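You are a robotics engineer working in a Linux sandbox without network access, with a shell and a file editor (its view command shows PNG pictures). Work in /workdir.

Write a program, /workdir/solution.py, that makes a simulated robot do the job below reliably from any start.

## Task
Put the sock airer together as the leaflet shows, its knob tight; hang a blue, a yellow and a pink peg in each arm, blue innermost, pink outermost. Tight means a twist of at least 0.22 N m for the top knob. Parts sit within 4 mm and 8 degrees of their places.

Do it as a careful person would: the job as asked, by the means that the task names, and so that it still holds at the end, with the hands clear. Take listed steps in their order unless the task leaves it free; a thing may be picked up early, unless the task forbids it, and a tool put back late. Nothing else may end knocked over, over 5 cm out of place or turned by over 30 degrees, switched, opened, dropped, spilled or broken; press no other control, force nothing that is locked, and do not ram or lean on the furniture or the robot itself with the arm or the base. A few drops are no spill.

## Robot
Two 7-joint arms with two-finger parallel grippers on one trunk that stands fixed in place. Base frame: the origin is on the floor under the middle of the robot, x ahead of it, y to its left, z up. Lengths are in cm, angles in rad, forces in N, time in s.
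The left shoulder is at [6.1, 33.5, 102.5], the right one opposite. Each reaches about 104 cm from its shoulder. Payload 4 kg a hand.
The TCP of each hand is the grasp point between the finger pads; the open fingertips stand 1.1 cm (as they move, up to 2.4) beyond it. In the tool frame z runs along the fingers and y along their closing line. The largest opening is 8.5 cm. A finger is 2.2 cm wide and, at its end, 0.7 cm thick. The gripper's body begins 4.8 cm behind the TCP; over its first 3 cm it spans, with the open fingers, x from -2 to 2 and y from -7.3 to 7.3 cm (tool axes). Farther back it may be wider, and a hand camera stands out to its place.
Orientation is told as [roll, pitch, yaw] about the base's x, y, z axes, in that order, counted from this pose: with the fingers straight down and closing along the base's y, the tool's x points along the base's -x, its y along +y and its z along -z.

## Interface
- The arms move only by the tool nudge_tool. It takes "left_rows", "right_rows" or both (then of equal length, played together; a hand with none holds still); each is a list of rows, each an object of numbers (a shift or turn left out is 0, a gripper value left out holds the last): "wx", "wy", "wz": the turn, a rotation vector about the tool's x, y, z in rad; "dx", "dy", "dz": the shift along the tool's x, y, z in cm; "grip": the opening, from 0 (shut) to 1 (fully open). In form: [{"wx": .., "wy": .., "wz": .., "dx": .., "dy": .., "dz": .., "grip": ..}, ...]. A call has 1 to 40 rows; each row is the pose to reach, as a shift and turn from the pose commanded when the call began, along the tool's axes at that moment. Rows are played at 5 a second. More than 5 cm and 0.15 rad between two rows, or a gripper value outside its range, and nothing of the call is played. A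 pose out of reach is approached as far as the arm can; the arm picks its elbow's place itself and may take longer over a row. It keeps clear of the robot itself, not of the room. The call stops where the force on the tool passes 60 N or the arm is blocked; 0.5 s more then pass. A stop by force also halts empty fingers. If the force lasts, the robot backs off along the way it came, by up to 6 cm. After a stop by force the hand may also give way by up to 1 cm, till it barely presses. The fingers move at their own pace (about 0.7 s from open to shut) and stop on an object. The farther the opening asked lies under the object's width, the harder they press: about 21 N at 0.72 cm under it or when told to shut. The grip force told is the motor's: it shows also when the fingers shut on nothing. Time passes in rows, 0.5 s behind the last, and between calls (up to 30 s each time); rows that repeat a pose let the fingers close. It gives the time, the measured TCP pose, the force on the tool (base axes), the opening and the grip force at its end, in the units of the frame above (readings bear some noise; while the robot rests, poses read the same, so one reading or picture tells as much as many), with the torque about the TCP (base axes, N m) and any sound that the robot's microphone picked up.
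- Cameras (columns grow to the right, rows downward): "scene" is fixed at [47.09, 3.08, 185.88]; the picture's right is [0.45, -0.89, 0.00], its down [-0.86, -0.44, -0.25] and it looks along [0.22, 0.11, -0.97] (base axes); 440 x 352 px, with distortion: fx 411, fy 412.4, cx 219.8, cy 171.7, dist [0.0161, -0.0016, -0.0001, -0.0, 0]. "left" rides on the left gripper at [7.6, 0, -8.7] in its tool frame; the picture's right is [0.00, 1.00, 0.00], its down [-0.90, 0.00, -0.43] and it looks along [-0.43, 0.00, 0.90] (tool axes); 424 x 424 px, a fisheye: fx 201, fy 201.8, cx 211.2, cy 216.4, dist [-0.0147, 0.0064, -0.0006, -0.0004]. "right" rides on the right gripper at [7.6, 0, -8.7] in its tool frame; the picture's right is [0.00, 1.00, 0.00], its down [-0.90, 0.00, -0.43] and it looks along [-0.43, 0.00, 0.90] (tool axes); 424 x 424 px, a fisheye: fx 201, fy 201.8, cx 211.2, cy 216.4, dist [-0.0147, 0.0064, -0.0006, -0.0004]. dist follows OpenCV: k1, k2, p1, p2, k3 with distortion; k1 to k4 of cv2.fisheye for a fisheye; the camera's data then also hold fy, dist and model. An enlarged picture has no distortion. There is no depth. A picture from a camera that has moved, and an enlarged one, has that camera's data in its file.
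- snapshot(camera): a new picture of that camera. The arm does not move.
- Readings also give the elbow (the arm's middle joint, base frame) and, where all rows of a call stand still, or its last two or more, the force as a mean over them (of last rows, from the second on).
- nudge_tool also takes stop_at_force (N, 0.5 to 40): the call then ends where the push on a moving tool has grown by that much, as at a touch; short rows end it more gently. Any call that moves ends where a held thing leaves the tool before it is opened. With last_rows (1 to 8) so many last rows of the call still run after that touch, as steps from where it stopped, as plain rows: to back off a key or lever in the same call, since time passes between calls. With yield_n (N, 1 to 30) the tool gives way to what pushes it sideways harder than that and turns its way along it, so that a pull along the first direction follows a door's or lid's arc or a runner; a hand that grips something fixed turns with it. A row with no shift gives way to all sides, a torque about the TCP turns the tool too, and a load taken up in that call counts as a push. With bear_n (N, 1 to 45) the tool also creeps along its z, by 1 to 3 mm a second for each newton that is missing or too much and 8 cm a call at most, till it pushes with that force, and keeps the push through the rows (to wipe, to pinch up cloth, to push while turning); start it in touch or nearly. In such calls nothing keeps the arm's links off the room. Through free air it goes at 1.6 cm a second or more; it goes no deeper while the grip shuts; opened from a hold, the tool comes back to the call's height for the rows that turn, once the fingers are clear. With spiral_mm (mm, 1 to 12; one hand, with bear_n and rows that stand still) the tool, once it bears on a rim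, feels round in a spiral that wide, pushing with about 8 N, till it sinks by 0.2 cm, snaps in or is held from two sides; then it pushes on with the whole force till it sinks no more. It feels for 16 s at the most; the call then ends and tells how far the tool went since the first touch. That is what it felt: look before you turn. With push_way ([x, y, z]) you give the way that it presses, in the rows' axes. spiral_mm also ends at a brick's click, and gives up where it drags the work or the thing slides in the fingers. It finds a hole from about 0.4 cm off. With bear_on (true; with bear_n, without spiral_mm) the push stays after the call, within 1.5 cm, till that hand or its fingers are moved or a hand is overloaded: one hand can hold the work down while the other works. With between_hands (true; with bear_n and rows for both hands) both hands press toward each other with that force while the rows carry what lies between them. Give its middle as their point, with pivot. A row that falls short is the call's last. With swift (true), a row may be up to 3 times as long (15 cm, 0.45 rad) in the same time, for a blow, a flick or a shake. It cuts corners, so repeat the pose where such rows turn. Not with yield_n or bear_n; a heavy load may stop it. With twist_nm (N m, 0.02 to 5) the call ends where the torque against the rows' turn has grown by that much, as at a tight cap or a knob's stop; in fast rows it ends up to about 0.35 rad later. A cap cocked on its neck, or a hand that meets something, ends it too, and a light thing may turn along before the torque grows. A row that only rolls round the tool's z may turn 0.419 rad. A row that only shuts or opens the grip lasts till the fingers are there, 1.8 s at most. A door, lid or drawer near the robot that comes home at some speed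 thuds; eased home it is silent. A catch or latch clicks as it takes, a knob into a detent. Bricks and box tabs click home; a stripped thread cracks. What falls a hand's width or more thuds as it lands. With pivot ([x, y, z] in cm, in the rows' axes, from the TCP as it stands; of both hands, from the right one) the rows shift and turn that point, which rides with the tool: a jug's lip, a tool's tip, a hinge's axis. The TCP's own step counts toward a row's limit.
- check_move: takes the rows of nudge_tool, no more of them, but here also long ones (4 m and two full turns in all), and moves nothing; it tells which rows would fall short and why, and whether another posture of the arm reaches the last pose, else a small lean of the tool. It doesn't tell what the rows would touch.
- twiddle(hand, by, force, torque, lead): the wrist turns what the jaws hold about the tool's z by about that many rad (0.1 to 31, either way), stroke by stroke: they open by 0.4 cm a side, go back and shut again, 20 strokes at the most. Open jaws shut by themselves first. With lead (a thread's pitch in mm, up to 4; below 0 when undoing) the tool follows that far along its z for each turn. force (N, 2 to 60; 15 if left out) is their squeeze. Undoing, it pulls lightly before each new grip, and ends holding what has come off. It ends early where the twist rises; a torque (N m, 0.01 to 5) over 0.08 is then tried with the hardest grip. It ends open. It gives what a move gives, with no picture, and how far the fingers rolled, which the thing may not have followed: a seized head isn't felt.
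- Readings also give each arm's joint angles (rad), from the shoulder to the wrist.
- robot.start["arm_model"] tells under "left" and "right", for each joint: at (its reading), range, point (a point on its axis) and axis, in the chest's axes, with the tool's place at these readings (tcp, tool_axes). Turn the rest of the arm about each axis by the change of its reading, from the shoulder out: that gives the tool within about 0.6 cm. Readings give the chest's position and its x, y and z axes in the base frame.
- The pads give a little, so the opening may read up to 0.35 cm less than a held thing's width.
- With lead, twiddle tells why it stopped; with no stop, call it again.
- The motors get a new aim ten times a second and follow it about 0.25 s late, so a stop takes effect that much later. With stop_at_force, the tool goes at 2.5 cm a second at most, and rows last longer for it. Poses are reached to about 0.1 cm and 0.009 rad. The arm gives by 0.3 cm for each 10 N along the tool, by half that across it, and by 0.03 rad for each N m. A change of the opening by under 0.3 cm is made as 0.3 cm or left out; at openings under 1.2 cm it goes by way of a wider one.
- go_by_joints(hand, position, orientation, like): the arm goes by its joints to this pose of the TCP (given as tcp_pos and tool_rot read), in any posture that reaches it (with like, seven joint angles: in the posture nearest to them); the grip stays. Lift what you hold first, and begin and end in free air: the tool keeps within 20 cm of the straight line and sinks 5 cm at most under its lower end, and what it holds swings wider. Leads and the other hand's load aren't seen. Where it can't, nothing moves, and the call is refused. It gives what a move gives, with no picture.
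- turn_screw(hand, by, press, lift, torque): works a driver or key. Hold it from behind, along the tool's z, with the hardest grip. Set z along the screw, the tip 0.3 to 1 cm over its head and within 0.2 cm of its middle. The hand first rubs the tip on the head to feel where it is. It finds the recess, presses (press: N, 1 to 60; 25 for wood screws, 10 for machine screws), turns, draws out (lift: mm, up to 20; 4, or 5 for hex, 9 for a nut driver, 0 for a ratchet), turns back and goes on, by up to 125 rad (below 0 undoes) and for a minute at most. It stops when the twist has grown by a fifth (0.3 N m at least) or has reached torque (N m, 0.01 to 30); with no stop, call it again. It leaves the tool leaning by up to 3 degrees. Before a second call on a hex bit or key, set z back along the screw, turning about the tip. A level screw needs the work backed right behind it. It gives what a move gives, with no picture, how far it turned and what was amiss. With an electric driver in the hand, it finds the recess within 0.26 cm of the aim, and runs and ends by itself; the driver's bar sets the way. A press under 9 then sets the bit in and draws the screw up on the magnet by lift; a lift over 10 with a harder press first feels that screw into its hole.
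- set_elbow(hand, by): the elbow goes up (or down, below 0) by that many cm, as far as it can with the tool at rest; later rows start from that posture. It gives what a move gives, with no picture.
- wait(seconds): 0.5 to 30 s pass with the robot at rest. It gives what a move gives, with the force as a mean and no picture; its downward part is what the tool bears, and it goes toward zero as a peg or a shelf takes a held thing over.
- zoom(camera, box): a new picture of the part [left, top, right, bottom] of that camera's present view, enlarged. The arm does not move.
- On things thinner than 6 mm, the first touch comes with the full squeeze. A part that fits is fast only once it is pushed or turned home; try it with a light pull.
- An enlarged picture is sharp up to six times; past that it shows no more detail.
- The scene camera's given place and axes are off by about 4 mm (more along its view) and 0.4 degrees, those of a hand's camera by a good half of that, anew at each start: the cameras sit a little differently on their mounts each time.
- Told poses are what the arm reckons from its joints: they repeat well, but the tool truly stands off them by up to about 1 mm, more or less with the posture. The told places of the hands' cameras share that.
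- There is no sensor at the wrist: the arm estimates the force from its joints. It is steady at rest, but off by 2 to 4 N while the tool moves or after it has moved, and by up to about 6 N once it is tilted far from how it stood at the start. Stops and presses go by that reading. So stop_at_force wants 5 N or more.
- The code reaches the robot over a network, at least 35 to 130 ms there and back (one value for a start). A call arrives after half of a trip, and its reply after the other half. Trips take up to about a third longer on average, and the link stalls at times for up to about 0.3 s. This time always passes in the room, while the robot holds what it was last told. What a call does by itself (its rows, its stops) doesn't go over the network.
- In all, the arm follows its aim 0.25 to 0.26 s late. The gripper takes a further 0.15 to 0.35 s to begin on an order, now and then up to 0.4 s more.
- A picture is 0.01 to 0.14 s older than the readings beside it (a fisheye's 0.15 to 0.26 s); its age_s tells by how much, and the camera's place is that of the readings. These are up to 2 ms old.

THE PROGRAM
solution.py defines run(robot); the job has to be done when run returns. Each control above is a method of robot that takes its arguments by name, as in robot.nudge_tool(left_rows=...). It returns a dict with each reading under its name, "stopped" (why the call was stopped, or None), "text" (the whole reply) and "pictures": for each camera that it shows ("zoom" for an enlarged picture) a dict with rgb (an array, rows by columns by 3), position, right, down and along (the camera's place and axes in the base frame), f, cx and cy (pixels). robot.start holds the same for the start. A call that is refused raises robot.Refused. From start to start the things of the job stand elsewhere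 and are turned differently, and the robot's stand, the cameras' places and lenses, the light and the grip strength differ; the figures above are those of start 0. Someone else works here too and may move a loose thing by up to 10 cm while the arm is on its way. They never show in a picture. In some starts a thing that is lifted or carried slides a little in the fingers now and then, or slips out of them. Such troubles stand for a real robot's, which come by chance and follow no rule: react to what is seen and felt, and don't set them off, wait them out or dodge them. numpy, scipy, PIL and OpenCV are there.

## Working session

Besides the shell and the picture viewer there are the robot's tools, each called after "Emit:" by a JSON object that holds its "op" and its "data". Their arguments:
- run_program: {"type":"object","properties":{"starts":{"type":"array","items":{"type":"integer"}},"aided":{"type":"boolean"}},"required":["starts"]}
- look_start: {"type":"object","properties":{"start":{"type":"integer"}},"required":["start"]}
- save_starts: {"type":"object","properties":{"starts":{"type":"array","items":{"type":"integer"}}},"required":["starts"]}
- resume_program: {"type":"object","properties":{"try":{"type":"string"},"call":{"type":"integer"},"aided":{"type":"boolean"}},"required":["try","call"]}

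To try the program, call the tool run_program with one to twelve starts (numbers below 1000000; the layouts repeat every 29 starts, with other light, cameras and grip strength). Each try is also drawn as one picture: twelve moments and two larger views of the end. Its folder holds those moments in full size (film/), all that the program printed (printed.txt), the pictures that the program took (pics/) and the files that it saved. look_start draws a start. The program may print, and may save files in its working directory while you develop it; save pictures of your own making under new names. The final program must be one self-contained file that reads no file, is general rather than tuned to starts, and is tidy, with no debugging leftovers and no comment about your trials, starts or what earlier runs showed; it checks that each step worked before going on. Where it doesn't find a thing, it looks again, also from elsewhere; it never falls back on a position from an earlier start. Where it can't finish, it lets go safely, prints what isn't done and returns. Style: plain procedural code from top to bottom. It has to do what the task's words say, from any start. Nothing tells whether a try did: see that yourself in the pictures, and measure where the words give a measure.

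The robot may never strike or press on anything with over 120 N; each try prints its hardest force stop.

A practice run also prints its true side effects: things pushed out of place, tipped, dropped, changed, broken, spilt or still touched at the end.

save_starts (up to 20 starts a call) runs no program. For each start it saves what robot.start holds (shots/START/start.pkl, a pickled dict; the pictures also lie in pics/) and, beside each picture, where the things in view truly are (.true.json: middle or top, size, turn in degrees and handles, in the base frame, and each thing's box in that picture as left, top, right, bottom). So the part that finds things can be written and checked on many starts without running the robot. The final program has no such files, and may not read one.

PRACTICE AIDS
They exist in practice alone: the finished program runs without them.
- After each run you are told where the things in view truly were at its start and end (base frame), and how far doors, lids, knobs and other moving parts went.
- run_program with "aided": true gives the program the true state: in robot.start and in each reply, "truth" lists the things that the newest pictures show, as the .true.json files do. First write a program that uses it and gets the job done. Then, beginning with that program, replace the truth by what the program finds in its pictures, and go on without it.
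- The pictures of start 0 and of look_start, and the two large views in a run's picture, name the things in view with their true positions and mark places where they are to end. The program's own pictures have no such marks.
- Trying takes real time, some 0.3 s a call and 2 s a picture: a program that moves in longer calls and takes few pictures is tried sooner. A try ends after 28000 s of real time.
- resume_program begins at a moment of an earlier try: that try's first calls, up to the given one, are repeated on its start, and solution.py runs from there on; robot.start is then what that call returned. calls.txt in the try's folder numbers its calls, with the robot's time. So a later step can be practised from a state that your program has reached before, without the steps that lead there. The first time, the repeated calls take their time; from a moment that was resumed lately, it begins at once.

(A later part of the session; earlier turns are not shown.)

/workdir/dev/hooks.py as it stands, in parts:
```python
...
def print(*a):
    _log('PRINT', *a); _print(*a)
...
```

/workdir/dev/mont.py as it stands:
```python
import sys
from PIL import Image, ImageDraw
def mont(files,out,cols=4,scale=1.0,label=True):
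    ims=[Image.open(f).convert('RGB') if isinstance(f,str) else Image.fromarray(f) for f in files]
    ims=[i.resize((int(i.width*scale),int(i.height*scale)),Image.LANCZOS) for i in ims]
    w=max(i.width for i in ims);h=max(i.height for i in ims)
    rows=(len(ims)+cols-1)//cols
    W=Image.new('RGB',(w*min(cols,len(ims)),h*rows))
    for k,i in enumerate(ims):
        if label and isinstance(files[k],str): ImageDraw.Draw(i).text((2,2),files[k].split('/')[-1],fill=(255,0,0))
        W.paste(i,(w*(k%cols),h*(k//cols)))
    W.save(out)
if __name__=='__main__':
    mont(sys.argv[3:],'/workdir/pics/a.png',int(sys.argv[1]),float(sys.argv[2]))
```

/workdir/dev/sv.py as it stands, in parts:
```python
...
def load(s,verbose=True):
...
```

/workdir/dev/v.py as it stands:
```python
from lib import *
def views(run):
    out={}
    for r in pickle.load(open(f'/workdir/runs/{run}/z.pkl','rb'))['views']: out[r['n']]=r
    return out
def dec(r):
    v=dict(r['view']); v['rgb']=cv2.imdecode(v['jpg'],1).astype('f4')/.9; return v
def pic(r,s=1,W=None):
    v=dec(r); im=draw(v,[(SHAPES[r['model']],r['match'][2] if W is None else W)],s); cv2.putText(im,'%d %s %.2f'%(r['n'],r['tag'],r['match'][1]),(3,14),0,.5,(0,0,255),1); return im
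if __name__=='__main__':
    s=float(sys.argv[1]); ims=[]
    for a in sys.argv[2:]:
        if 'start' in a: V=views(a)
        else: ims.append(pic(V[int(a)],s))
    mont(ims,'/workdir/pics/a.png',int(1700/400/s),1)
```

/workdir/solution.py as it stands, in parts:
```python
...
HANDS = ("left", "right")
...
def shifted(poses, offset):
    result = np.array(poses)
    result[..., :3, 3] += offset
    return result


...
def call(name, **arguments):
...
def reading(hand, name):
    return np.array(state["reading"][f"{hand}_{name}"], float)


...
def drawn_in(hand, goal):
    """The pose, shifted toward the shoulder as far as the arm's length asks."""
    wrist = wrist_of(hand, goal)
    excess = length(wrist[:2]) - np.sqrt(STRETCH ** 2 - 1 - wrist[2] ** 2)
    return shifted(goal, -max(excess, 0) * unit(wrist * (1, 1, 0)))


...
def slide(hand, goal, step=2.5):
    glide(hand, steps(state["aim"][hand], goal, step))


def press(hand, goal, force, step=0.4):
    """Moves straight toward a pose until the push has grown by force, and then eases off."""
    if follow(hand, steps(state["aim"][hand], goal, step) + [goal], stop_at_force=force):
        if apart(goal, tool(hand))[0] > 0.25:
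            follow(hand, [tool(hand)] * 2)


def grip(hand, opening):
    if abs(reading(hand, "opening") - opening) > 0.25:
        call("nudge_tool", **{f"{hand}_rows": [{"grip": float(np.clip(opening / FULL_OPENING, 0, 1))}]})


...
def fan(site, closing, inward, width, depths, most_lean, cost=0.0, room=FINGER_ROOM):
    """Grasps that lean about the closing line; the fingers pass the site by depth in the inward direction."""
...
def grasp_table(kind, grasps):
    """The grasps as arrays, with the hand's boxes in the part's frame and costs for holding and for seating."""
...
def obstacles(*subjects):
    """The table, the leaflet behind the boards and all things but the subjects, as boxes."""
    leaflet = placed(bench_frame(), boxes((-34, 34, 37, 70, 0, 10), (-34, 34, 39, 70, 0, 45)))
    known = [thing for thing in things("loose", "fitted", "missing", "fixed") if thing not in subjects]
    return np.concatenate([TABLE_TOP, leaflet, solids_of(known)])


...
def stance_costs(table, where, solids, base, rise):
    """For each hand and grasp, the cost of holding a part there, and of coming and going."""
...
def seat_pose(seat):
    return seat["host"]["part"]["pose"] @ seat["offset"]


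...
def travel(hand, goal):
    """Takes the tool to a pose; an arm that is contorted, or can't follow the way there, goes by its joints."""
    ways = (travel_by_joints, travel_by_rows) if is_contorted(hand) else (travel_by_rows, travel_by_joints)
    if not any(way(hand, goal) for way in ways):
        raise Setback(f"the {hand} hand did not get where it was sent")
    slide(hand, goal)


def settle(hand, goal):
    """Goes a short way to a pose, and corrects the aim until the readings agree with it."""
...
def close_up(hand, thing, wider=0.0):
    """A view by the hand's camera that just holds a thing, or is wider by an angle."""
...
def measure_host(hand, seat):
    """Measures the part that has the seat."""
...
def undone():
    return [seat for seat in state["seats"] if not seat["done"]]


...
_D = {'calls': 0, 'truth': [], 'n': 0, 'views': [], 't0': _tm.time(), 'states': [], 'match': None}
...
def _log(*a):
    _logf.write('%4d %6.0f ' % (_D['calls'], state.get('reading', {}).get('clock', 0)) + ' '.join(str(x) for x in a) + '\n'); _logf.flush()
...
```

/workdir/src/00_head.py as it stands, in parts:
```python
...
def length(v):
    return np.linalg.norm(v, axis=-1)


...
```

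```bash
cd /workdir; cat dev/t11.py dev/t10.py dev/lg; cat dev/hooks.py; ls runs/027*; ls runs
```

```text
from lib import *
z=pickle.load(open(f'/workdir/runs/{sys.argv[1]}/z.pkl','rb'))
state.update(pickle.loads(z['states'][int(sys.argv[2])][1]))
state["grasps"] = {kind: grasp_table(kind, grasp_list(kind)) for kind in SYMMETRY}
for p in things('loose',kind='peg'):
    if not p['standing']:
        b=min(things('loose',kind='board'),key=lambda b:apart(b['pose'],p['pose'])[0])
        print(p['name'],'\n',(inverse(b['pose'])@p['pose'])[:3]); c=picking_costs(p); print(c.min(1),np.isfinite(c).sum(1))
        print([apply(inverse(b['pose']),t['pose'][:3,3]).round(1).tolist() for t in things('loose',kind='peg') if apart(t['pose'],p['pose'])[0]<14])
        T=state['grasps']['peg']
        for s in range(2):
          for g in np.argsort(c[s])[:3]:
            if np.isfinite(c[s,g]): print(s,g,'%.1f'%c[s,g],T['poses'][g][:3,3],T['poses'][g][:3,2],T['poses'][g][:3,1])
        seat=[s for s in undone() if s['name']==p['name']][0]
        t=time.time(); w=best_way(p,seat_pose(seat),T,c); print({k:v for k,v in w.items() if k!='meeting'},time.time()-t)
from lib import *
z=pickle.load(open(f'/workdir/runs/{sys.argv[1]}/z.pkl','rb'))
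for k in map(int,sys.argv[3:]):
    s=pickle.loads(z['states'][k][1])
    print(k,[(t['number'],t['status'],t['standing'],t['pose'][:3,3].round(1).tolist(),round(t['pose'][2,2],1)) for t in s['things'] if sys.argv[2] in t['name']])
#!/bin/bash
# lg run from to
sed -E 's/nudge_tool (left|right) stopped in row ([0-9]+) \([a-z ]+\): /row \2 /; s/the force on the tool changed by as much as was asked.*tool got/FORCE/; s/ +/ /g; s/\[ /[/g; s/ \]/]/g' runs/$1/log.txt | awk -v a=$2 -v b=$3 '$1>=a && $1<=b' | grep -v "FORCE None" | awk '/moved in hand/{s=$0; gsub(/[][]/," ",s); n=split(s,f," "); if (f[6]^2+f[7]^2+f[8]^2<0.015 && f[9]^2+f[10]^2+f[11]^2<2.3) next} {print}' | cut -c1-${4:-190}


# ======================= development hooks
import pickle as _pk, time as _tm, traceback as _tb, base64 as _b64, zlib as _zl
np.set_printoptions(precision=2, suppress=True, linewidth=250)
_D = {'calls': 0, 'truth': [], 'n': 0, 'views': [], 't0': _tm.time(), 'states': [], 'match': None}
_logf = open('log.txt', 'w')
def _log(*a):
    _logf.write('%4d %6.0f ' % (_D['calls'], state.get('reading', {}).get('clock', 0)) + ' '.join(str(x) for x in a) + '\n'); _logf.flush()
def _wrap(name):
    def deco(f):
        g = globals()[name]
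        globals()[name] = lambda *a, **k: f(g, *a, **k)
    return deco
_print = print
def print(*a):
    _log('PRINT', *a); _print(*a)
@_wrap('call')
def _(g, name, **k):
    try: r = g(name, **k)
    except Exception as e:
        _D['calls'] += 1; _log('REFUSED', name, e); raise
    _D['calls'] += 1
    if name == 'zoom' and r.get('truth'): _D['truth'] = r['truth']
    h = k.get('hand') or ('left' if 'left_rows' in k else 'right')
    if r.get('stopped') or r.get('heard') or name in ('twiddle', 'go_by_joints') or 'twist_nm' in k:
        _log('  !', name, h, r.get('stopped'), r.get('heard'), r.get('fingers rolled', ''), r.get(h + '_tcp_pos'), 'F', r.get(h + '_force'), 'M', r.get(h + '_wrist_torque'))
    return r
_CEN = {'arm': (0, 0, -1), 'peg': (0, 0, -3), 'post': (0, 0, 8.95), 'foot': (0, 0, 2.6)}
def _err(t, W=None):
    W = t['pose'] if W is None else W
    m = apply(W, _CEN.get(t['kind'], (0, 0, 0))); tilt = np.arccos(np.clip(W[2, 2], -1, 1)) / DEG; yaw = np.arctan2(W[1, 0], W[0, 0]) / DEG
    s = '%s#%d %s y%.1f t%.1f' % (t['name'], t['number'], m, yaw, tilt)
    c = [u for u in _D['truth'] if t['kind'] in u['name'] and (t['kind'] != 'peg' or t['colour'] in u['name'])]
    if c:
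        u = min(c, key=lambda u: length(u['centre'] - m))
        if length(u['centre'] - m) < 3: s += ' ERR %s y%.0f t%.0f' % (m - u['centre'], (yaw - u['yaw'] + 45) % 90 - 45, tilt - u['tilt'])
    return s
@_wrap('locate')
def _(g, model, guesses, view, *a, **k):
    m = g(model, guesses, view, *a, **k); _D['match'] = model, m, view, guesses, a[1:]; return m
def _overlay(view, items):
    im = (255 * (np.clip(view['rgb'], 0, 255) / 255.) ** .8).astype('u1')
    for model, W in items:
        for u in visible_edges(model, W, view)[1]: cv2.circle(im, tuple(np.round(u * 16).astype(int).tolist()), 12, (255, 0, 0), -1, cv2.LINE_AA, 4)
    return im
def _keep(tag, t):
    if not _D['match']: return
    model, m, view, guesses, args = _D['match']; _D['match'] = None; _D['n'] += 1
    _log('  v%d' % _D['n'], tag, view['camera'], 'q%.2f e%.1f' % (m.share, m.evidence), _err(t, t['pose'] if tag == 'loose' else m.pose))
    _D['views'].append({'n': _D['n'], 'tag': tag, 'kind': t['kind'], 'colour': t['colour'], 'model': next((k for k, v in SHAPES.items() if v is model), None), 'match': tuple(m), 'guesses': guesses, 'args': args, 'truth': _D['truth'],
        'tool': tool(view['camera']), 'view': {**{k: v for k, v in view.items() if k not in ('rgb', 'chroma')}, 'jpg': cv2.imencode('.jpg', np.clip(view['rgb'] * .9, 0, 255).astype('u1'), [1, 97, cv2.IMWRITE_JPEG_SAMPLING_FACTOR, cv2.IMWRITE_JPEG_SAMPLING_FACTOR_444])[1]}})
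def _measured(name, tag, pick):
    @_wrap(name)
    def _(g, *a):
        t = pick(*a)
        try: r = g(*a)
        finally: _keep(tag, t)
        if tag == 'seated': _log('  rise %.2f' % r)
        return r
_measured('measure_loose', 'loose', lambda h, p: p)
_measured('measure_host', 'host', lambda h, s: s['host']['part'])
_measured('height_in_seat', 'seated', lambda h, p, s: p)
@_wrap('measure_load')
def _(g, h, p, *aa, **k):
    L = state['load'][holder_of(p)]; a = L['hold']; r = g(h, p, *aa, **k); _keep('load', p)
    d = pose(-1.5 * Z) @ L['hold'] @ inverse(a) @ pose(1.5 * Z); _log('     moved in hand', d[:3, 3], turn_vector(d[:3, :3]) / DEG, 'op', reading(h, 'opening')); return r
@_wrap('measure_tenon')
def _(g, h, p):
    a = p['pose']; _D['match'] = None; g(h, p)
    if _D['match']: _keep('tenon', p); _log('     rolled by %.1f' % (turn_vector((inverse(a) @ p['pose'])[:3, :3])[0] / DEG))
@_wrap('tamp')
def _(g, *a):
    r = g(*a); _log('  TAMP %.2f' % r); return r
@_wrap('survey')
def _(g, view, *a):
    t = _tm.process_time(); r = g(view, *a); _D['n'] += 1
    _log('survey s%d' % _D['n'], view['camera'], 'cpu %.0f' % (_tm.process_time() - t), 'missing', [t['name'] for t in things('missing')])
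    im = _overlay(dict(view, blockers=NO_BOXES), [(SHAPES[t['kind']], t['pose']) for t in things('loose', 'fitted')])
    cv2.imwrite('s%d.jpg' % _D['n'], im[..., ::-1], [1, 85])
    if things('missing'): _pk.dump(({**view, 'chroma': None, 'rgb': np.clip(view['rgb'], 0, 255).astype('u1')}, _frozen()), open('s%d.pkl' % _D['n'], 'wb'))
    return r
@_wrap('best_way')
def _(g, p, where, table, before):
    w = g(p, where, table, before); G = table['poses'][w['grasp']]
    _log('way', p['name'], w['hand'], 'cost %.1f' % w['cost'], 'HANDOVER' * (w['meeting'] is not None), 'g%d' % w['grasp'], 'at', G[:3, 3], 'z', G[:3, 2], 'y', G[:3, 1], 'hold %.1f' % table['holding'][w['grasp']]); return w
@_wrap('route')
def _(g, h, goal, heights):
    t = _tm.process_time(); r = g(h, goal, heights); path = sum(r, []); o = OTHER[h]
    room = gaps(placed(path, body_of(h)), np.r_[obstacles(), limbs(o)[:2], placed(tool(o), body_of(o))], 2.5).reshape(len(path), -1).min(1)
    if room.min() < min(1.2, room[0] - .1, room[-1] - .1) or room.min() < 0 or len(heights) == 1 or not np.isfinite(strain(h, np.array(path)).max()):
        _log('  route', h, 'n', [len(x) for x in r], 'room %.1f (%.1f %.1f)' % (room.min(), room[0], room[-1]), 'strain', [round(float(strain(h, np.array(x)).max()), 1) for x in r], 'cpu %.1f' % (_tm.process_time() - t))
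    return r
@_wrap('follow')
def _(g, h, path, **k):
    r = g(h, path, **k)
    if not r and not k: _log('  SHORT', h, path[-1][:3, 3], tool(h)[:3, 3], 'angle %.2f' % apart(path[-1], tool(h))[1], reading(h, 'joint angles'), np.array(posture(h, tool(h))), state['reading']['text'][:200].replace('\n', ' '))
    return r
@_wrap('press')
def _(g, h, goal, *a):
    r = g(h, goal, *a); L = state['load'][h]
    if L or not r: _log('  press', r, 'left', tool(h)[:3, 3] - goal[:3, 3], 'F', reading(h, 'force'), 'off seat %s' % (L['part']['pose'][:3, 3] - seat_pose(L['part']['seat'])[:3, 3]) if L and L['part'].get('seat') and L['part']['seat']['host']['part'] else '')
    return r
@_wrap('is_contorted')
def _(g, h):
    r = g(h)
    if r: _log('  CONTORTED', h, reading(h, 'joint angles'), plain_joints(h, tool(h)))
    return r
_rng = np.random.default_rng()
class _Dropped(Exception): pass
@_wrap('do_step')
def _(g, seats):
    try: g(seats)
    except _Dropped: pass
@_wrap('build')
def _(g):
    g()
    while _DROP and undone() and 'peg' in undone()[0]['name']:
        name = undone()[0]['name']; print('GIVEUP', name)
        for s in undone():
            if s['name'] == name: s['done'] = True
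        for t in missing(name): t['status'] = 'gone'
        g()
@_wrap('push_in')
def _(g, p, seat, position, misses):
    if p['kind'] != 'peg' and _rng.random() > .3: p['dropped'] = True
    if p['kind'] in _DROP and not p.get('dropped') and not misses:
        p['dropped'] = True; h = holder_of(p)
        goal = shifted(like_poses(p['kind'], seat_pose(seat))[position], (ENTRY[p['kind']] + 1.3) * Z + _rng.normal(size=3) * (1.5, 1.5, 0)) @ inverse(state['load'][h]['hold'])
        path = sum(route(h, goal, HEIGHTS), []); ok = [i for i in range(1, len(path)) if exposure(path[i]) < .2]
        if ok and not is_contorted(h):
            i = ok[min(int(_rng.uniform(0, 1.25) * len(ok)), len(ok) - 1)]
            a, b = thinned(path[:i + 1]), thinned(path[i:] + path[-1:])[:3]
            follow(h, a[:-12]); a = a[-12:]; rows = rows_for(h, a + b + b[-1:] * 2); rows[h + '_rows'][max(len(a) - 2, 0)]['grip'] = min(float(reading(h, 'opening') + 1) / 8.5, 1)
            call('nudge_tool', **rows); state['aim'][h] = tool(h); _log('DROP', p['name'], 'bench', apply(inverse(bench_frame()), path[i][:3, 3]))
            state['load'][h] = None; lose(p); look_around(p['name'], 1); raise _Dropped()
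    return g(p, seat, position, misses)
def _frozen():
    return _pk.dumps({k: v for k, v in state.items() if k not in ('robot', 'grasps', 'lens', 'first view')})
@_wrap('do_step')
def _(g, seats):
    _log('STEP', len(_D['states']), seats[0]['name'], len(seats), 'real %.0f cpu %.0f' % (_tm.time() - _D['t0'], _tm.process_time()))
    _D['states'].append((_D['calls'], _frozen()))
    if len(_D['states']) > _MAXSTEPS: raise KeyboardInterrupt
    return g(seats)
@_wrap('get_ready')
def _(g, *a):
    if not _RESUME:
        g(*a)
        if 'first view' in state: v = state['first view']; _pk.dump({**v, 'chroma': None, 'rgb': np.clip(v['rgb'], 0, 255).astype('u1')}, open('first.pkl', 'wb'))
        return
    r = state['reading']; state.update(_pk.loads(_zl.decompress(_b64.b64decode(_RESUME)))); call('wait', seconds=.5)
@_wrap('wake')
def _(g, robot):
    if _RESUME and 'left_tcp_pos' not in robot.start: robot.start.update({k: v for k, v in robot.wait(seconds=.5).items() if k != 'pictures'})
    g(robot)
@_wrap('run')
def _(g, robot):
    try: g(robot)
    except KeyboardInterrupt: print('cut short')
    except Exception: print(_tb.format_exc()[-400:])
    _log('END real %.0f cpu %.0f' % (_tm.time() - _D['t0'], _tm.process_time()))
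    _pk.dump({'views': _D['views'], 'states': _D['states']}, open('z.pkl', 'wb'))
runs/027_start25:
calls.txt
film
film.png
first.pkl
log.txt
printed.txt
s1.jpg
s101.jpg
s104.jpg
s137.jpg
s141.jpg
s155.jpg
s159.jpg
s194.jpg
s195.jpg
s196.jpg
s197.jpg
s198.jpg
s199.jpg
s2.jpg
s200.jpg
s201.jpg
s202.jpg
s206.jpg
s210.jpg
s214.jpg
s214.pkl
s215.jpg
s219.jpg
s231.jpg
s257.jpg
s259.jpg
s261.jpg
s266.jpg
s28.jpg
s280.jpg
s280.pkl
s281.jpg
s281.pkl
s282.jpg
s282.pkl
s283.jpg
s283.pkl
s284.jpg
s284.pkl
s285.jpg
s285.pkl
s286.jpg
s286.pkl
s287.jpg
s287.pkl
s288.jpg
s288.pkl
s292.jpg
s292.pkl
s293.jpg
s293.pkl
s294.jpg
s294.pkl
s295.jpg
s295.pkl
s296.jpg
s296.pkl
s297.jpg
s297.pkl
s298.jpg
s298.pkl
s299.jpg
s299.pkl
s3.jpg
s300.jpg
s300.pkl
s314.jpg
s314.pkl
s315.jpg
s315.pkl
s316.jpg
s316.pkl
s317.jpg
s317.pkl
s318.jpg
s318.pkl
s319.jpg
s319.pkl
s320.jpg
s320.pkl
s321.jpg
s321.pkl
s322.jpg
s322.pkl
s337.jpg
s337.pkl
s338.jpg
s338.pkl
s339.jpg
s339.pkl
s340.jpg
s340.pkl
s341.jpg
s341.pkl
s342.jpg
s342.pkl
s343.jpg
s343.pkl
s344.jpg
s344.pkl
s345.jpg
s345.pkl
s346.jpg
s346.pkl
s347.jpg
s347.pkl
s348.jpg
s348.pkl
s349.jpg
s349.pkl
s350.jpg
s350.pkl
s351.jpg
s351.pkl
s352.jpg
s352.pkl
s353.jpg
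s353.pkl
s354.jpg
s354.pkl
s355.jpg
s355.pkl
s356.jpg
s356.pkl
s357.jpg
s357.pkl
s358.jpg
s358.pkl
s359.jpg
s359.pkl
s360.jpg
s360.pkl
s361.jpg
s361.pkl
s362.jpg
s362.pkl
s363.jpg
s363.pkl
s364.jpg
s364.pkl
s365.jpg
s365.pkl
s366.jpg
s366.pkl
s367.jpg
s367.pkl
s368.jpg
s368.pkl
s369.jpg
s369.pkl
s370.jpg
s370.pkl
s371.jpg
s371.pkl
s372.jpg
s372.pkl
s46.jpg
s62.jpg
s69.jpg
s73.jpg
s77.jpg
s98.jpg
solution.py
z.pkl

runs/027_start26:
calls.txt
film
film.png
first.pkl
log.txt
printed.txt
s1.jpg
s102.jpg
s105.jpg
s130.jpg
s143.jpg
s144.jpg
s145.jpg
s146.jpg
s147.jpg
s148.jpg
s149.jpg
s150.jpg
s154.jpg
s158.jpg
s162.jpg
s166.jpg
s17.jpg
s192.jpg
s2.jpg
s215.jpg
s220.jpg
s3.jpg
s324.jpg
s335.jpg
s336.jpg
s337.jpg
s338.jpg
s339.jpg
s340.jpg
s341.jpg
s342.jpg
s343.jpg
s347.jpg
s351.jpg
s355.jpg
s358.jpg
s374.jpg
s375.jpg
s376.jpg
s377.jpg
s378.jpg
s87.jpg
s91.jpg
s95.jpg
s99.jpg
solution.py
z.pkl

runs/027_start44:
calls.txt
film
film.png
first.pkl
log.txt
printed.txt
s1.jpg
s113.jpg
s131.jpg
s135.jpg
s139.jpg
s143.jpg
s182.jpg
s183.jpg
s184.jpg
s185.jpg
s186.jpg
s187.jpg
s188.jpg
s189.jpg
s19.jpg
s190.jpg
s194.jpg
s198.jpg
s2.jpg
s202.jpg
s206.jpg
s263.jpg
s267.jpg
s290.jpg
s294.jpg
s3.jpg
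s306.jpg
s308.jpg
s310.jpg
s312.jpg
s44.jpg
s66.jpg
s79.jpg
solution.py
z.pkl

runs/027_start79:
calls.txt
film
film.png
first.pkl
log.txt
printed.txt
s1.jpg
s103.jpg
s107.jpg
s138.jpg
s155.jpg
s159.jpg
s163.jpg
s167.jpg
s2.jpg
s220.jpg
s254.jpg
s258.jpg
s272.jpg
s276.jpg
s289.jpg
s3.jpg
s84.jpg
s88.jpg
solution.py
z.pkl

runs/027_start80:
calls.txt
film
film.png
first.pkl
log.txt
printed.txt
s1.jpg
s118.jpg
s132.jpg
s147.jpg
s151.jpg
s163.jpg
s167.jpg
s169.jpg
s171.jpg
s176.jpg
s180.jpg
s184.jpg
s188.jpg
s2.jpg
s245.jpg
s248.jpg
s253.jpg
s256.jpg
s3.jpg
s306.jpg
s310.jpg
s314.jpg
s318.jpg
s42.jpg
s46.jpg
s53.jpg
s81.jpg
s85.jpg
solution.py
z.pkl

runs/027_start86:
calls.txt
film
film.png
first.pkl
log.txt
printed.txt
s1.jpg
s102.jpg
s106.jpg
s120.jpg
s124.jpg
s166.jpg
s169.jpg
s173.jpg
s191.jpg
s195.jpg
s199.jpg
s2.jpg
s221.jpg
s259.jpg
s264.jpg
s266.jpg
s270.jpg
s278.jpg
s282.jpg
s286.jpg
s290.jpg
s3.jpg
s325.jpg
s326.jpg
s41.jpg
s67.jpg
solution.py
z.pkl
021_start23
021_start3
021_start31
021_start35
021_start4
021_start40
021_start42
021_start44
021_start46
021_start48
021_start56
021_start57
025_start4
025_start44
025_start67
025_start68
025_start70
025_start72
025_start76
025_start78
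025_start79
025_start80
025_start82
025_start86
026_start25
026_start26
026_start44
026_start79
026_start80
026_start86
027_start25
027_start26
027_start44
027_start79
027_start80
027_start86
```

```bash
cd /workdir; dev/lg 027_start25 1590 1735 170 | grep -v "^.*survey" | head -70; echo; dev/lg 027_start26 2330 2380 260 | head -40
```

```text
1591 2666 press None left [-0.02 0.13 2.68] F [-3.5 0.1 2.8] off seat [0.8 1.02 0.72]
1592 2666 v253 load right q0.64 e2.3 yellow peg#12 [76.69 23.41 89.84] y-135.1 t4.5 ERR [0.29 0.31 0.04] y-0 t-0
1594 2672 press None left [0.12 0.04 2.67] F [-4. 0.1 4.1] off seat [0.81 0.67 0.73]
1595 2672 v254 load right q0.64 e2.3 yellow peg#12 [76.5 23.14 89.9] y-135.2 t4.8 ERR [0.2 0.24 0.1] y-0 t-1
1598 2678 press None left [0.07 0.07 2.65] F [-2.8 -0.3 4.4] off seat [0.57 0.84 0.73]
1599 2678 v255 load right q0.66 e2.5 yellow peg#12 [76.53 23. 89.88] y-135.0 t4.8 ERR [0.23 0.2 0.08] y1 t-2
1602 2684 press None left [0.25 -0.37 2.99] F [-11.2 -5.4 25.] off seat [0.77 0.15 0.85]
1603 2684 v256 load right q0.67 e2.6 yellow peg#12 [76.58 22.55 89.99] y-136.7 t3.7 ERR [0.18 0.15 0.09] y0 t-0
1606 2689 SHORT right [75.02 21.59 97.48] [75.13 21.76 94.58] angle 0.02 [0.64 0.97 0.04 1.19 0.92 -0.19 -0.85] [61.39 0.16 -0.11 -0.47] clock: 2689.4 left_tcp_pos: [16.3
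1606 2689 PRINT Trying again: the right hand did not get where it was sent.
1608 2693 route right n [9, 69, 3] room -0.5 (-0.5 2.5) strain [1.5, 1.5, 0.0] cpu 0.6
1636 2701 STEP 35 yellow peg 4 real 4331 cpu 896
1643 2744 v258 host left q0.82 e12.4 arm#19 [74.55 21.02 89.31] y43.5 t0.2 ERR [-0.05 -0.08 0.01] y-0 t0
1648 2757 press None left [0.07 -0.05 2.72] F [1.2 -1.1 5.1] 
1649 2759 TAMP 0.72
1649 2759 PRINT Trying again: the yellow peg is not in its place.
1678 2768 STEP 36 yellow peg 4 real 4419 cpu 923
1683 2808 v260 host left q0.80 e11.5 arm#19 [74.5 20.99 89.31] y43.7 t0.2 ERR [-0.1 -0.11 0.01] y-0 t0
1686 2818 press None left [0.36 0.25 2.67] F [-0.9 -1.8 5.4] 
1687 2820 TAMP 0.67
1687 2820 PRINT Trying again: the yellow peg is not in its place.
1718 2832 STEP 37 yellow peg 4 real 4502 cpu 949
1725 2874 v262 host left q0.82 e12.7 arm#19 [74.53 21.03 89.31] y43.7 t0.2 ERR [-0.07 -0.07 0.01] y-0 t0
1730 2886 press None left [0.29 0.22 2.67] F [1.3 -2.5 4.5] 
1731 2888 TAMP 0.67
1731 2888 PRINT Trying again: the yellow peg is not in its place.
1731 2888 PRINT GIVEUP yellow peg
1731 2888 STEP 38 pink peg 4 real 4540 cpu 950
1731 2888 way pink peg left cost 0.8 g8 at [0. 0. 1.26] z [0. 0. -1.] y [0. 1. 0.] hold 0.2

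2330 3658 survey s377 scene cpu 28 missing []
2330 3658 STEP 48 pink peg 3 real 5998 cpu 1291
2330 3658 way pink peg left cost 5.2 g1 at [-1.7 0. 0.84] z [0.87 0. -0.5] y [-0. -1. -0.] hold 0.5
2330 3658 route left n [3, 80, 17] room 0.7 (2.5 1.9) strain [0.0, inf, inf] cpu 0.6
2330 3658 route left n [8, 80, 36] room 1.6 (2.5 1.9) strain [0.0, inf, inf] cpu 0.1
2332 3693 REFUSED go_by_joints the robot refused: it found no way there; nothing moved
2333 3695 ! go_by_joints left None None [19.19, 69.23, 112.56] F [1.5, 2.9, 2.2] M [-0.46, 0.15, 0.18]
2335 3696 REFUSED go_by_joints the robot refused: it found no way there; nothing moved
2335 3696 PRINT Trying again: the left hand did not get where it was sent.
2365 3703 survey s378 scene cpu 32 missing []
2365 3703 STEP 49 pink peg 3 real 6081 cpu 1327
2365 3703 way pink peg left cost 5.0 g1 at [-1.7 0. 0.84] z [0.87 0. -0.5] y [-0. -1. -0.] hold 0.5
2367 3740 route left n [3, 67, 17] room 1.1 (2.5 1.9) strain [0.0, inf, inf] cpu 0.4
2367 3740 route left n [8, 67, 36] room 1.6 (2.5 1.9) strain [0.0, inf, inf] cpu 0.1
2369 3741 REFUSED go_by_joints the robot refused: it found no way there; nothing moved
2370 3743 ! go_by_joints left None None [19.14, 69.17, 112.52] F [0.4, 3.4, 2.1] M [-0.58, -0.05, 0.06]
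2372 3744 REFUSED go_by_joints the robot refused: it found no way there; nothing moved
2372 3744 PRINT Trying again: the left hand did not get where it was sent.
2372 3744 PRINT GIVEUP pink peg
2374 3749 PRINT The sock airer is complete.
2374 3749 END real 6116 cpu 1329
```

```bash
cd /workdir; dev/lg 027_start25 1470 1592 170 | grep -v "^.*survey" | head -70; cd dev; export OMP_NUM_THREADS=1; python t11.py 027_start26 49; python v.py 1 027_start25 249 253 256 258
```

```text
1474 2476 v229 load left q0.64 e3.9 yellow peg#12 [70.78 -7.3 103.54] y-91.5 t16.4 ERR [-0.02 0. 0.04] y3 t-2
1474 2476 moved in hand [0.32 -0.08 -0.51] [0.22 -0.91 0.27] op 1.8
1478 2484 press None left [0.01 -0.03 -0.09] F [3.8 0.8 2.8] 
1480 2484 v230 load left q0.84 e6.7 yellow peg#12 [70.74 -7.34 103.56] y-94.9 t21.2 ERR [-0.06 -0.04 -0.04] y-1 t3
1480 2484 moved in hand [0.33 -0. 0.29] [0.19 -22.06 0.13] op 1.8
1481 2487 PRINT Trying again: the left hand did not get round the yellow peg.
1511 2501 STEP 34 yellow peg 4 real 3956 cpu 854
1511 2501 way yellow peg right cost 14.1 HANDOVER g0 at [1.64 0.08 0.95] z [-0.75 0. -0.66] y [0.01 1. -0.] hold 0.5
1515 2532 v232 load right q0.43 e0.8 yellow peg#12 [71.01 5.46 92.27] y-147.4 t111.7 ERR [0.31 0.06 -0.43] y-14 t-12
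1518 2541 v233 load left q0.62 e3.3 yellow peg#12 [70.71 5.56 92.65] y-135.8 t121.7 ERR [0.01 0.06 -0.05] y-3 t-2
1518 2541 moved in hand [-0.18 0.2 -0.1] [0.26 6.94 0.4] op 1.8
1522 2548 press None left [0.01 -0.03 -0.04] F [3.3 -0.3 3.4] 
1523 2548 v234 load left q0.52 e1.9 yellow peg#12 [70.76 5.56 92.59] y-137.2 t119.7 ERR [0.06 0.16 -0.11] y-4 t-4
1530 2560 v235 load left q0.60 e2.4 yellow peg#12 [70.64 5.25 92.58] y-132.9 t124.8 ERR [-0.06 -0.15 -0.12] y0 t1
1530 2560 moved in hand [0.13 -0. 0.07] [-0.39 -9.75 -0.12] op 0.87
1530 2560 way yellow peg left cost 7.9 HANDOVER g0 at [1.75 -0.01 -5.89] z [-0.64 0.01 0.77] y [-0. -1. 0.01] hold 0.4
1533 2565 v236 load left q0.55 e1.9 yellow peg#12 [70.73 5.45 92.84] y-130.7 t127.7 ERR [0.03 0.05 0.04] y-8 t-11
1536 2572 v237 load right q0.64 e2.6 yellow peg#12 [70.91 5.6 92.52] y-132.0 t127.3 ERR [0.21 0.1 -0.28] y-9 t-12
1536 2572 moved in hand [0.27 -0.01 0.31] [-0.85 -0.3 0.42] op 2.33
1540 2579 press None left [0.05 0.04 -0.01] F [-1.9 1.4 0.1] 
1541 2579 v238 load right q0.59 e1.9 yellow peg#12 [70.94 5.65 92.51] y-131.2 t128.2 ERR [0.24 0.15 -0.29] y-8 t-11
1547 2592 v239 load right q0.58 e1.8 yellow peg#12 [70.94 5.73 92.54] y-132.6 t126.7 ERR [0.24 0.23 -0.26] y-9 t-12
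1547 2592 way yellow peg right cost 2.8 g0 at [1.32 -0.04 1.28] z [-0.7 0. -0.71] y [0. 1. 0.] hold 0.6
1550 2601 v240 host right q0.83 e21.9 arm#19 [74.55 21.1 89.31] y44.5 t0.2 ERR [0.05 -0. 0.01] y0 t0
1551 2601 v241 load right q0.60 e1.9 yellow peg#12 [75.87 14.88 95.11] y-135.4 t1.0 ERR [0.47 0.38 0.11] y1 t-12
1555 2606 v242 load right q0.62 e2.7 yellow peg#12 [75.36 21.89 95.08] y-135.6 t13.8 ERR [0.06 -0.01 0.18] y0 t-0
1559 2613 press None left [0.17 0.05 5.4] F [-0.8 3.5 3.8] off seat [0.13 0.1 4.6]
1560 2613 v243 load right q0.58 e1.8 yellow peg#12 [75.9 22.4 93.73] y-135.5 t0.6 ERR [0.4 0.3 0.13] y0 t-12
1561 2616 way yellow peg right cost 2.8 g0 at [1.42 -0.04 1.24] z [-0.7 0. -0.71] y [0. 1. 0.] hold 0.6
1564 2620 v244 host right q0.82 e21.7 arm#19 [74.51 21.06 89.31] y44.4 t0.2 ERR [0.01 -0.04 0.01] y0 t0
1565 2620 v245 load right q0.61 e2.6 yellow peg#12 [75.35 14.42 95.05] y-135.5 t12.6 ERR [-0.05 -0.08 0.15] y1 t-0
1565 2620 moved in hand [0.14 -0.01 0.08] [0.04 -12.84 0.07] op 1.4
1568 2625 v246 load right q0.67 e3.1 yellow peg#12 [75.7 22.23 94.99] y-135.7 t0.2 ERR [-0. 0.03 0.09] y0 t0
1572 2632 press None left [0.13 0.04 4.96] F [-1.4 0.4 2.2] off seat [0.08 0.05 4.13]
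1573 2632 v247 load right q0.62 e2.4 yellow peg#12 [75.88 22.35 93.22] y-135.8 t2.1 ERR [0.08 0.05 0.12] y0 t2
1573 2632 moved in hand [-0.04 0. 0.02] [0. 1.71 0.02] op 1.4
1574 2638 press None left [0.08 0.13 3.81] F [-2.6 1.1 3.4] off seat [0.16 0.19 2.18]
1575 2638 v248 load right q0.54 e1.7 yellow peg#12 [76. 22.55 91.31] y-135.6 t3.0 ERR [-0. 0.05 0.11] y0 t1
1577 2643 press None left [0.18 0.21 3.69] F [-3.3 -1.1 2.6] off seat [0.45 0.52 2.04]
1578 2643 v249 load right q0.58 e2.0 yellow peg#12 [76.23 22.82 91.17] y-135.5 t1.8 ERR [0.03 0.02 0.07] y0 t1
1581 2649 press None left [0.39 0.31 3.23] F [-3.2 -1.7 3.7] off seat [0.86 0.69 1.64]
1582 2649 v250 load right q0.64 e2.5 yellow peg#12 [76.7 23.21 90.79] y-135.5 t6.2 ERR [0.2 0.21 0.09] y1 t4
1584 2655 press None left [0.37 0.44 3.17] F [-3.2 -0.3 3.] off seat [1.04 1.13 1.43]
1585 2655 v251 load right q0.63 e2.4 yellow peg#12 [77.04 23.66 90.57] y-135.2 t7.7 ERR [0.24 0.26 0.07] y-0 t7
1587 2660 press None left [0.24 0.28 3.36] F [-1.7 -0.3 2.2] off seat [0.84 0.94 1.48]
1588 2660 v252 load right q0.63 e2.3 yellow peg#12 [76.95 23.57 90.67] y-135.2 t10.6 ERR [0.35 0.27 0.17] y-0 t11
1591 2666 press None left [-0.02 0.13 2.68] F [-3.5 0.1 2.8] off seat [0.8 1.02 0.72]
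1592 2666 v253 load right q0.64 e2.3 yellow peg#12 [76.69 23.41 89.84] y-135.1 t4.5 ERR [0.29 0.31 0.04] y-0 t-0
blue peg 
 [[  0.873   0.029  -0.487 -12.132]
 [ -0.488   0.062  -0.871  34.352]
 [  0.005   0.998   0.068  -0.179]]
[inf inf] [0 0]
[[-12.1, 34.4, -0.2], [-25.1, 36.9, -0.2]]Traceback (most recent call last):
  File "/workdir/dev/t11.py", line 14, in <module>
    seat=[s for s in undone() if s['name']==p['name']][0]
         ~~~~~~~~~~~~~~~~~~~~~~~~~~~~~~~~~~~~~~~~~~~~~^^^
IndexError: list index out of range
```

View /workdir/pics/a.png

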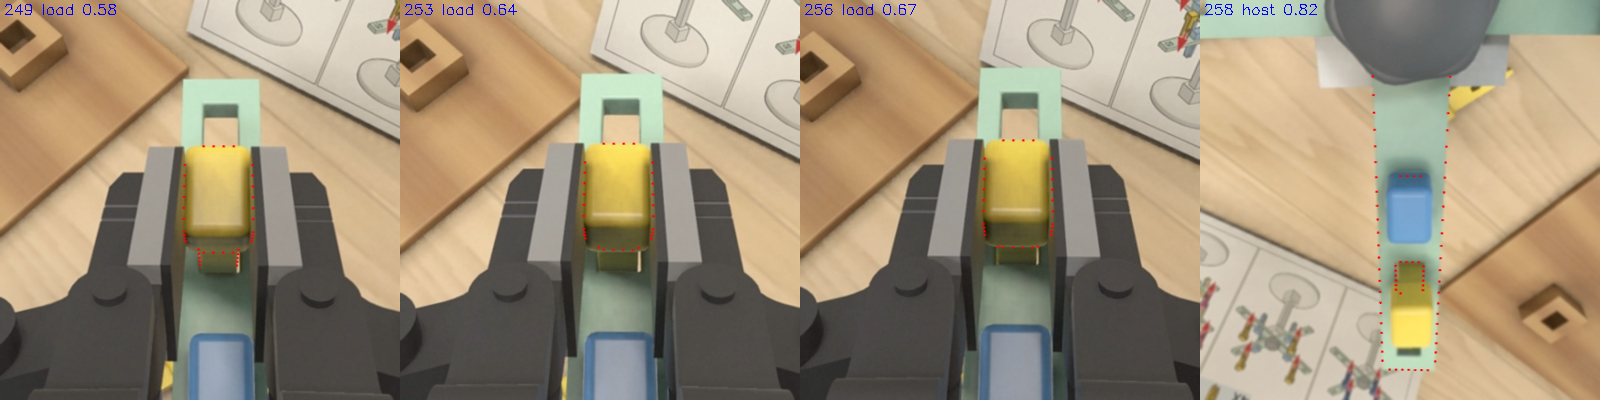

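```bash
cd /workdir/dev; export OMP_NUM_THREADS=1; python v.py 1.5 027_start25 260 262; cat build.py; grep -h "TAMP" ../runs/02[15-7]*/log.txt | awk '{print $4}' | sort -n | tr '\n' ' '; grep -c "press None.*off seat" ../runs/027*/log.txt
```

```text
"""build.py final | dev [maxsteps] [run step]"""
import os,sys,glob,pickle,zlib,base64
src=''.join(open(f).read() for f in sorted(glob.glob('/workdir/src/[0-9]*.py')))
if sys.argv[1]=='dev':
    res=''
    if len(sys.argv)>3:
        c,s=pickle.load(open(f'/workdir/runs/{sys.argv[3]}/z.pkl','rb'))['states'][int(sys.argv[4])]; print('call',c); res=base64.b64encode(zlib.compress(s)).decode()
    src+=open('/workdir/dev/hooks.py').read()+f'_MAXSTEPS={sys.argv[2] if len(sys.argv)>2 else 60}\n_RESUME={res!r}\n_DROP={os.environ.get("DROP","")!r}\n'
compile(src,'s','exec'); open('/workdir/solution.py','w').write(src)
-1.57 -0.81 -0.38 -0.36 0.67 0.67 0.72 1.08 1.12 1.15 1.21 1.26 2.01 2.10 ../runs/027_start25/log.txt:36
../runs/027_start26/log.txt:100
../runs/027_start44/log.txt:28
../runs/027_start79/log.txt:45
../runs/027_start80/log.txt:61
../runs/027_start86/log.txt:35
```

View /workdir/pics/a.png

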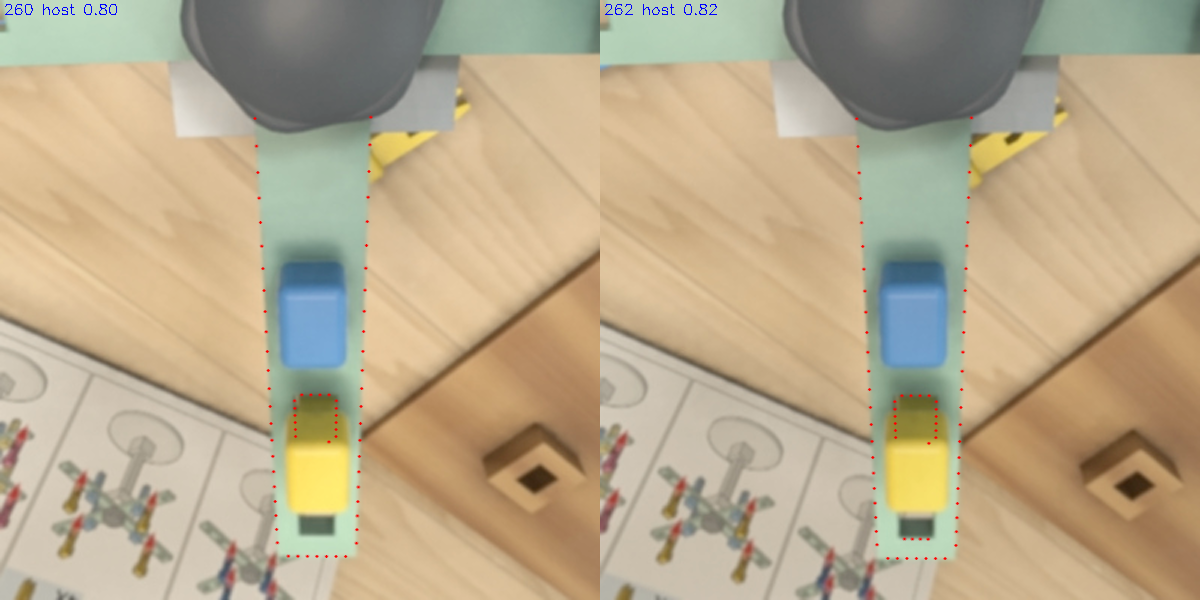

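```bash
cd /workdir; grep "TAMP" runs/02[15-7]*/log.txt | cut -c1-80; cd dev; cat lib.py; python - <<'E'
from lib import *
z=pickle.load(open('/workdir/runs/027_start25/z.pkl','rb'))
for v in z['views']:
    if v['n'] in (247,248,249,250,251,252,253,254,255,256,258,260,262):
        print(v['n'],[(u['name'][:12],np.round(u['centre'],2).tolist(),round(u['yaw'],1),round(u['tilt'],1)) for u in v['truth'] if length(np.array(u['centre'][:2])-(75.5,22))<3.5 and u['centre'][2]>85])
E
```

```text
runs/021_start57/log.txt:1127   1865   TAMP 2.01
runs/021_start57/log.txt:1169   1925   TAMP 2.10
runs/021_start57/log.txt:1207   1982   TAMP 1.08
runs/021_start57/log.txt:1249   2043   TAMP 1.12
runs/021_start57/log.txt:1287   2101   TAMP 1.21
runs/021_start57/log.txt:1329   2163   TAMP 1.15
runs/021_start57/log.txt:1367   2221   TAMP 1.26
runs/026_start26/log.txt: 455    773   TAMP -0.81
runs/027_start25/log.txt:1649   2759   TAMP 0.72
runs/027_start25/log.txt:1687   2820   TAMP 0.67
runs/027_start25/log.txt:1731   2888   TAMP 0.67
runs/027_start26/log.txt:1172   1984   TAMP -1.57
runs/027_start80/log.txt:1395   2314   TAMP -0.36
runs/027_start80/log.txt:2111   3332   TAMP -0.38
import glob,pickle,sys,time,json
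import numpy as np
np.set_printoptions(precision=3,suppress=True,linewidth=170)
for _f in sorted(glob.glob('/workdir/src/[0-9]*.py')):
    exec(compile(open(_f).read(),_f,'exec'))
sys.path.insert(0,'/workdir/dev')
from mont import mont
def zp(n): return pickle.load(open(glob.glob(f'/workdir/runs/{n}*')[0]+'/z.pkl','rb'))
def asview(p):
    return dict(rgb=cv2.GaussianBlur(p['rgb'].astype('f4'),(0,0),0.8),raw=p['rgb'],pose=pose(p['position'],Rotation.from_matrix(np.array([p['right'],p['down'],p['along']]).T).as_matrix()),f=p['f'],centre=np.array([p['cx'],p['cy']]),blockers=np.zeros((0,15)))
def draw(view,items,s=2,gamma=0.8):
    im=cv2.resize((255*(np.clip(view.get('raw',view['rgb']),0,255)/255.)**gamma).astype('u1'),None,fx=s,fy=s,interpolation=cv2.INTER_CUBIC)
    for k,(model,T) in enumerate(items):
        _,px,n,o,_=visible_edges(model,T,view)
        for u,oo in zip(px,o): cv2.circle(im,tuple(np.round(((u+.5)*s-.5)*16).astype(int)),int(9*s),[(255,0,0),(0,0,255),(0,255,255)][k%3],-1,cv2.LINE_AA,4)
    return im
def tpose(t): return pose(t['centre'],turn(Z*t['yaw']*DEG))
def zs(name):
    z=pickle.load(open(f'/workdir/runs/{name}/z.pkl','rb'))
    for v in z.values(): v['rgb']=v['rgb'].astype('f4')
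    return z
def u8(v): return np.clip(v['rgb'],0,255).astype('u1')
def wire(im,view,solids,s=1,col=(0,255,255),off=(0,0)):
    for c in corners(solids):
        p=((project(view,c)-off+.5)*s-.5)
        for i in range(8):
            for b in (1,2,4):
                if not i&b: cv2.line(im,tuple(np.round(p[i]*16).astype(int)),tuple(np.round(p[i|b]*16).astype(int)),col,1,cv2.LINE_AA,4)
    return im
def sub(view,c,r):
    u=project(view,np.array(c,float)); k=length(project(view,c+view['pose'][:3,0])-u); lo=np.maximum(u-r*k,0).astype(int); hi=(u+r*k).astype(int)
    return {**view,'rgb':view['rgb'][lo[1]:hi[1],lo[0]:hi[0]],'centre':view['centre']-lo}
247 [('slotted arm', [74.7, 21.2, 89.2], 44.0, 1), ('blue airer p', [73.4, 19.9, 89.1], -135.0, 2), ('yellow airer', [75.8, 22.3, 93.1], 44.0, 0)]
248 [('slotted arm', [74.8, 21.3, 89.0], 44.0, 2), ('blue airer p', [73.5, 20.1, 89.0], -135.0, 1), ('yellow airer', [76.0, 22.5, 91.2], 44.0, 2)]
249 [('slotted arm', [75.0, 21.6, 89.0], 44.0, 3), ('blue airer p', [73.8, 20.3, 88.9], -135.0, 0), ('yellow airer', [76.2, 22.8, 91.1], 44.0, 1)]
250 [('slotted arm', [75.3, 21.8, 88.9], 44.0, 4), ('blue airer p', [74.0, 20.5, 88.9], -135.0, 1), ('yellow airer', [76.5, 23.0, 90.7], 44.0, 2)]
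251 [('slotted arm', [75.5, 22.1, 88.8], 44.0, 5), ('blue airer p', [74.3, 20.8, 88.8], -135.0, 3), ('yellow airer', [76.8, 23.4, 90.5], 45.0, 1)]
252 [('slotted arm', [75.4, 22.0, 88.8], 45.0, 5), ('blue airer p', [74.2, 20.7, 88.8], -135.0, 2), ('yellow airer', [76.6, 23.3, 90.5], 45.0, 0)]
253 [('slotted arm', [75.2, 21.8, 88.9], 45.0, 4), ('blue airer p', [73.9, 20.5, 88.9], -135.0, 1), ('yellow airer', [76.4, 23.1, 89.8], 45.0, 5)]
254 [('slotted arm', [75.0, 21.7, 89.0], 45.0, 3), ('blue airer p', [73.8, 20.4, 88.9], -135.0, 0), ('yellow airer', [76.3, 22.9, 89.8], 45.0, 6)]
255 [('slotted arm', [75.1, 21.6, 89.0], 44.0, 3), ('blue airer p', [73.8, 20.3, 88.9], -135.0, 0), ('yellow airer', [76.3, 22.8, 89.8], 44.0, 7)]
256 [('slotted arm', [75.1, 21.2, 89.0], 43.0, 2), ('blue airer p', [73.8, 20.0, 88.9], -137.0, 1), ('yellow airer', [76.4, 22.4, 89.9], 43.0, 4)]
258 [('slotted arm', [74.6, 21.1, 89.3], 44.0, 0), ('blue airer p', [73.3, 19.8, 89.1], -136.0, 3), ('yellow airer', [75.8, 22.2, 90.1], 44.0, 4)]
260 [('slotted arm', [74.6, 21.1, 89.3], 44.0, 0), ('blue airer p', [73.3, 19.8, 89.2], -136.0, 3), ('yellow airer', [75.8, 22.3, 90.0], 44.0, 5)]
262 [('slotted arm', [74.6, 21.1, 89.3], 44.0, 0), ('blue airer p', [73.3, 19.8, 89.1], -135.0, 3), ('yellow airer', [75.8, 22.3, 90.0], 44.0, 5)]
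```

```bash
cd /workdir; python dev/build.py dev 60 027_start25 37; cat >> solution.py <<'E'

def _tr(tag, hand, part):
    close_up(hand, part)
    _log(tag, [(u['name'][:6], np.round(u['centre'],2).tolist(), u['yaw'], u['tilt']) for u in _D['truth'] if length(np.array(u['centre'][:2])-(75.5,22))<3.5 and u['centre'][2]>85], reading(hand,'force'), reading(hand,'opening'))
def build():
    seat = next(s for s in undone() if s['part']); part = seat['part']; hand = 'left'
    table = grasp_table('peg', fan(-0.7 * Z, X, -Z, 2.0, [0.15], 15))
    where = shifted(seat_pose(seat), 0.8 * Z)
    costs = stance_costs(table, where, obstacles(part), table["seating"], 5)
    side, best = np.unravel_index(costs.argmin(), costs.shape); hand = HANDS[side]; way = table['poses'][best]
    _log(costs)
    travel(hand, drawn_in(hand, shifted(where @ way, 5 * Z))); grip(hand, 6.0); measure_host(hand, seat); grip(hand, 2.9)
    where = shifted(seat_pose(seat), 0.8 * Z)
    settle(hand, shifted(where @ way, 2.5 * Z)); _tr('over', hand, part)
    press(hand, where @ way, 8); _tr('round', hand, part)
    grip(hand, 0); _tr('shut', hand, part)
    grip(hand, 2.9); call('wait', seconds=1); _tr('open', hand, part)
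    grip(hand, 0); _tr('shut', hand, part)
    press(hand, shifted(where @ way, -2.2 * Z), 17, .2); _tr('pressed', hand, part)
    grip(hand, 2.9); call('wait', seconds=1); _tr('open', hand, part)
    slide(hand, shifted(where @ way, 5 * Z))
E
```

```text
call 1718
```

Emit:
{"op": "resume_program", "data": {"try": "027_start25", "call": 1718, "aided": true}}

```text
start 25: the program ran to its end; ended at 2882 s after 32 calls; force stops 0; side effects: none; picture: runs/028_start25/film.png
truly, at the start (base frame, cm): airer foot middle [68.8, 15.5, 74.6], turned 45.0 degrees; square post middle [80.6, 44.1, 81.8], turned -89.0 degrees; square hub middle [80.8, -7.5, 74.0], turned -80.0 degrees; slotted arm middle [64.9, 36.2, 73.0], turned -81.0 degrees; slotted arm middle [70.8, 51.8, 74.7], turned -89.0 degrees; slotted arm middle [65.3, -16.7, 74.1], turned -63.0 degrees; slotted arm middle [73.1, -19.5, 74.5], turned 98.0 degrees; pink airer peg middle [57.8, 59.4, 75.9], turned -89.0 degrees; blue airer peg middle [57.8, 55.2, 75.9], turned -89.0 degrees; yellow airer peg middle [57.9, 51.0, 75.9], turned -89.0 degrees; yellow airer peg middle [57.9, 46.8, 75.9], turned -89.0 degrees; pink airer peg middle [57.9, 42.6, 75.9], turned -89.0 degrees; blue airer peg middle [58.0, 38.4, 75.9], turned -89.0 degrees; yellow airer peg middle [58.1, -3.0, 75.9], turned -90.0 degrees; pink airer peg middle [58.1, -7.2, 75.9], turned -90.0 degrees; blue airer peg middle [58.1, -11.4, 75.9], turned -90.0 degrees
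truly, at the end (base frame, cm): airer foot middle [68.8, 15.5, 74.6], turned 45.0 degrees; square post middle [68.8, 15.5, 83.1], turned -135.0 degrees; square hub middle [68.8, 15.5, 88.8], turned -45.0 degrees; slotted arm middle [74.6, 21.1, 89.3], turned 44.0 degrees; slotted arm middle [63.3, 21.3, 89.3], turned 133.0 degrees; slotted arm middle [74.5, 9.8, 89.3], turned -45.0 degrees; slotted arm middle [63.1, 9.9, 89.3], turned -135.0 degrees; pink airer peg middle [57.8, 59.4, 75.9], turned -89.0 degrees; blue airer peg middle [73.3, 19.8, 89.2], turned -135.0 degrees; yellow airer peg middle [64.3, 39.8, 73.5], turned -74.0 degrees; yellow airer peg middle [72.4, 24.4, 72.6], turned 77.0 degrees; pink airer peg middle [57.9, 42.6, 75.9], turned -89.0 degrees; blue airer peg middle [64.6, 20.0, 89.1], turned 133.0 degrees; yellow airer peg middle [75.8, 22.3, 89.9], turned 44.0 degrees; pink airer peg middle [59.0, -8.2, 75.9], turned -88.0 degrees; blue airer peg middle [81.3, 9.1, 72.6], turned -118.0 degrees
Not done: yellow peg, yellow peg, yellow peg, yellow peg, pink peg, pink peg, pink peg, pink peg
```

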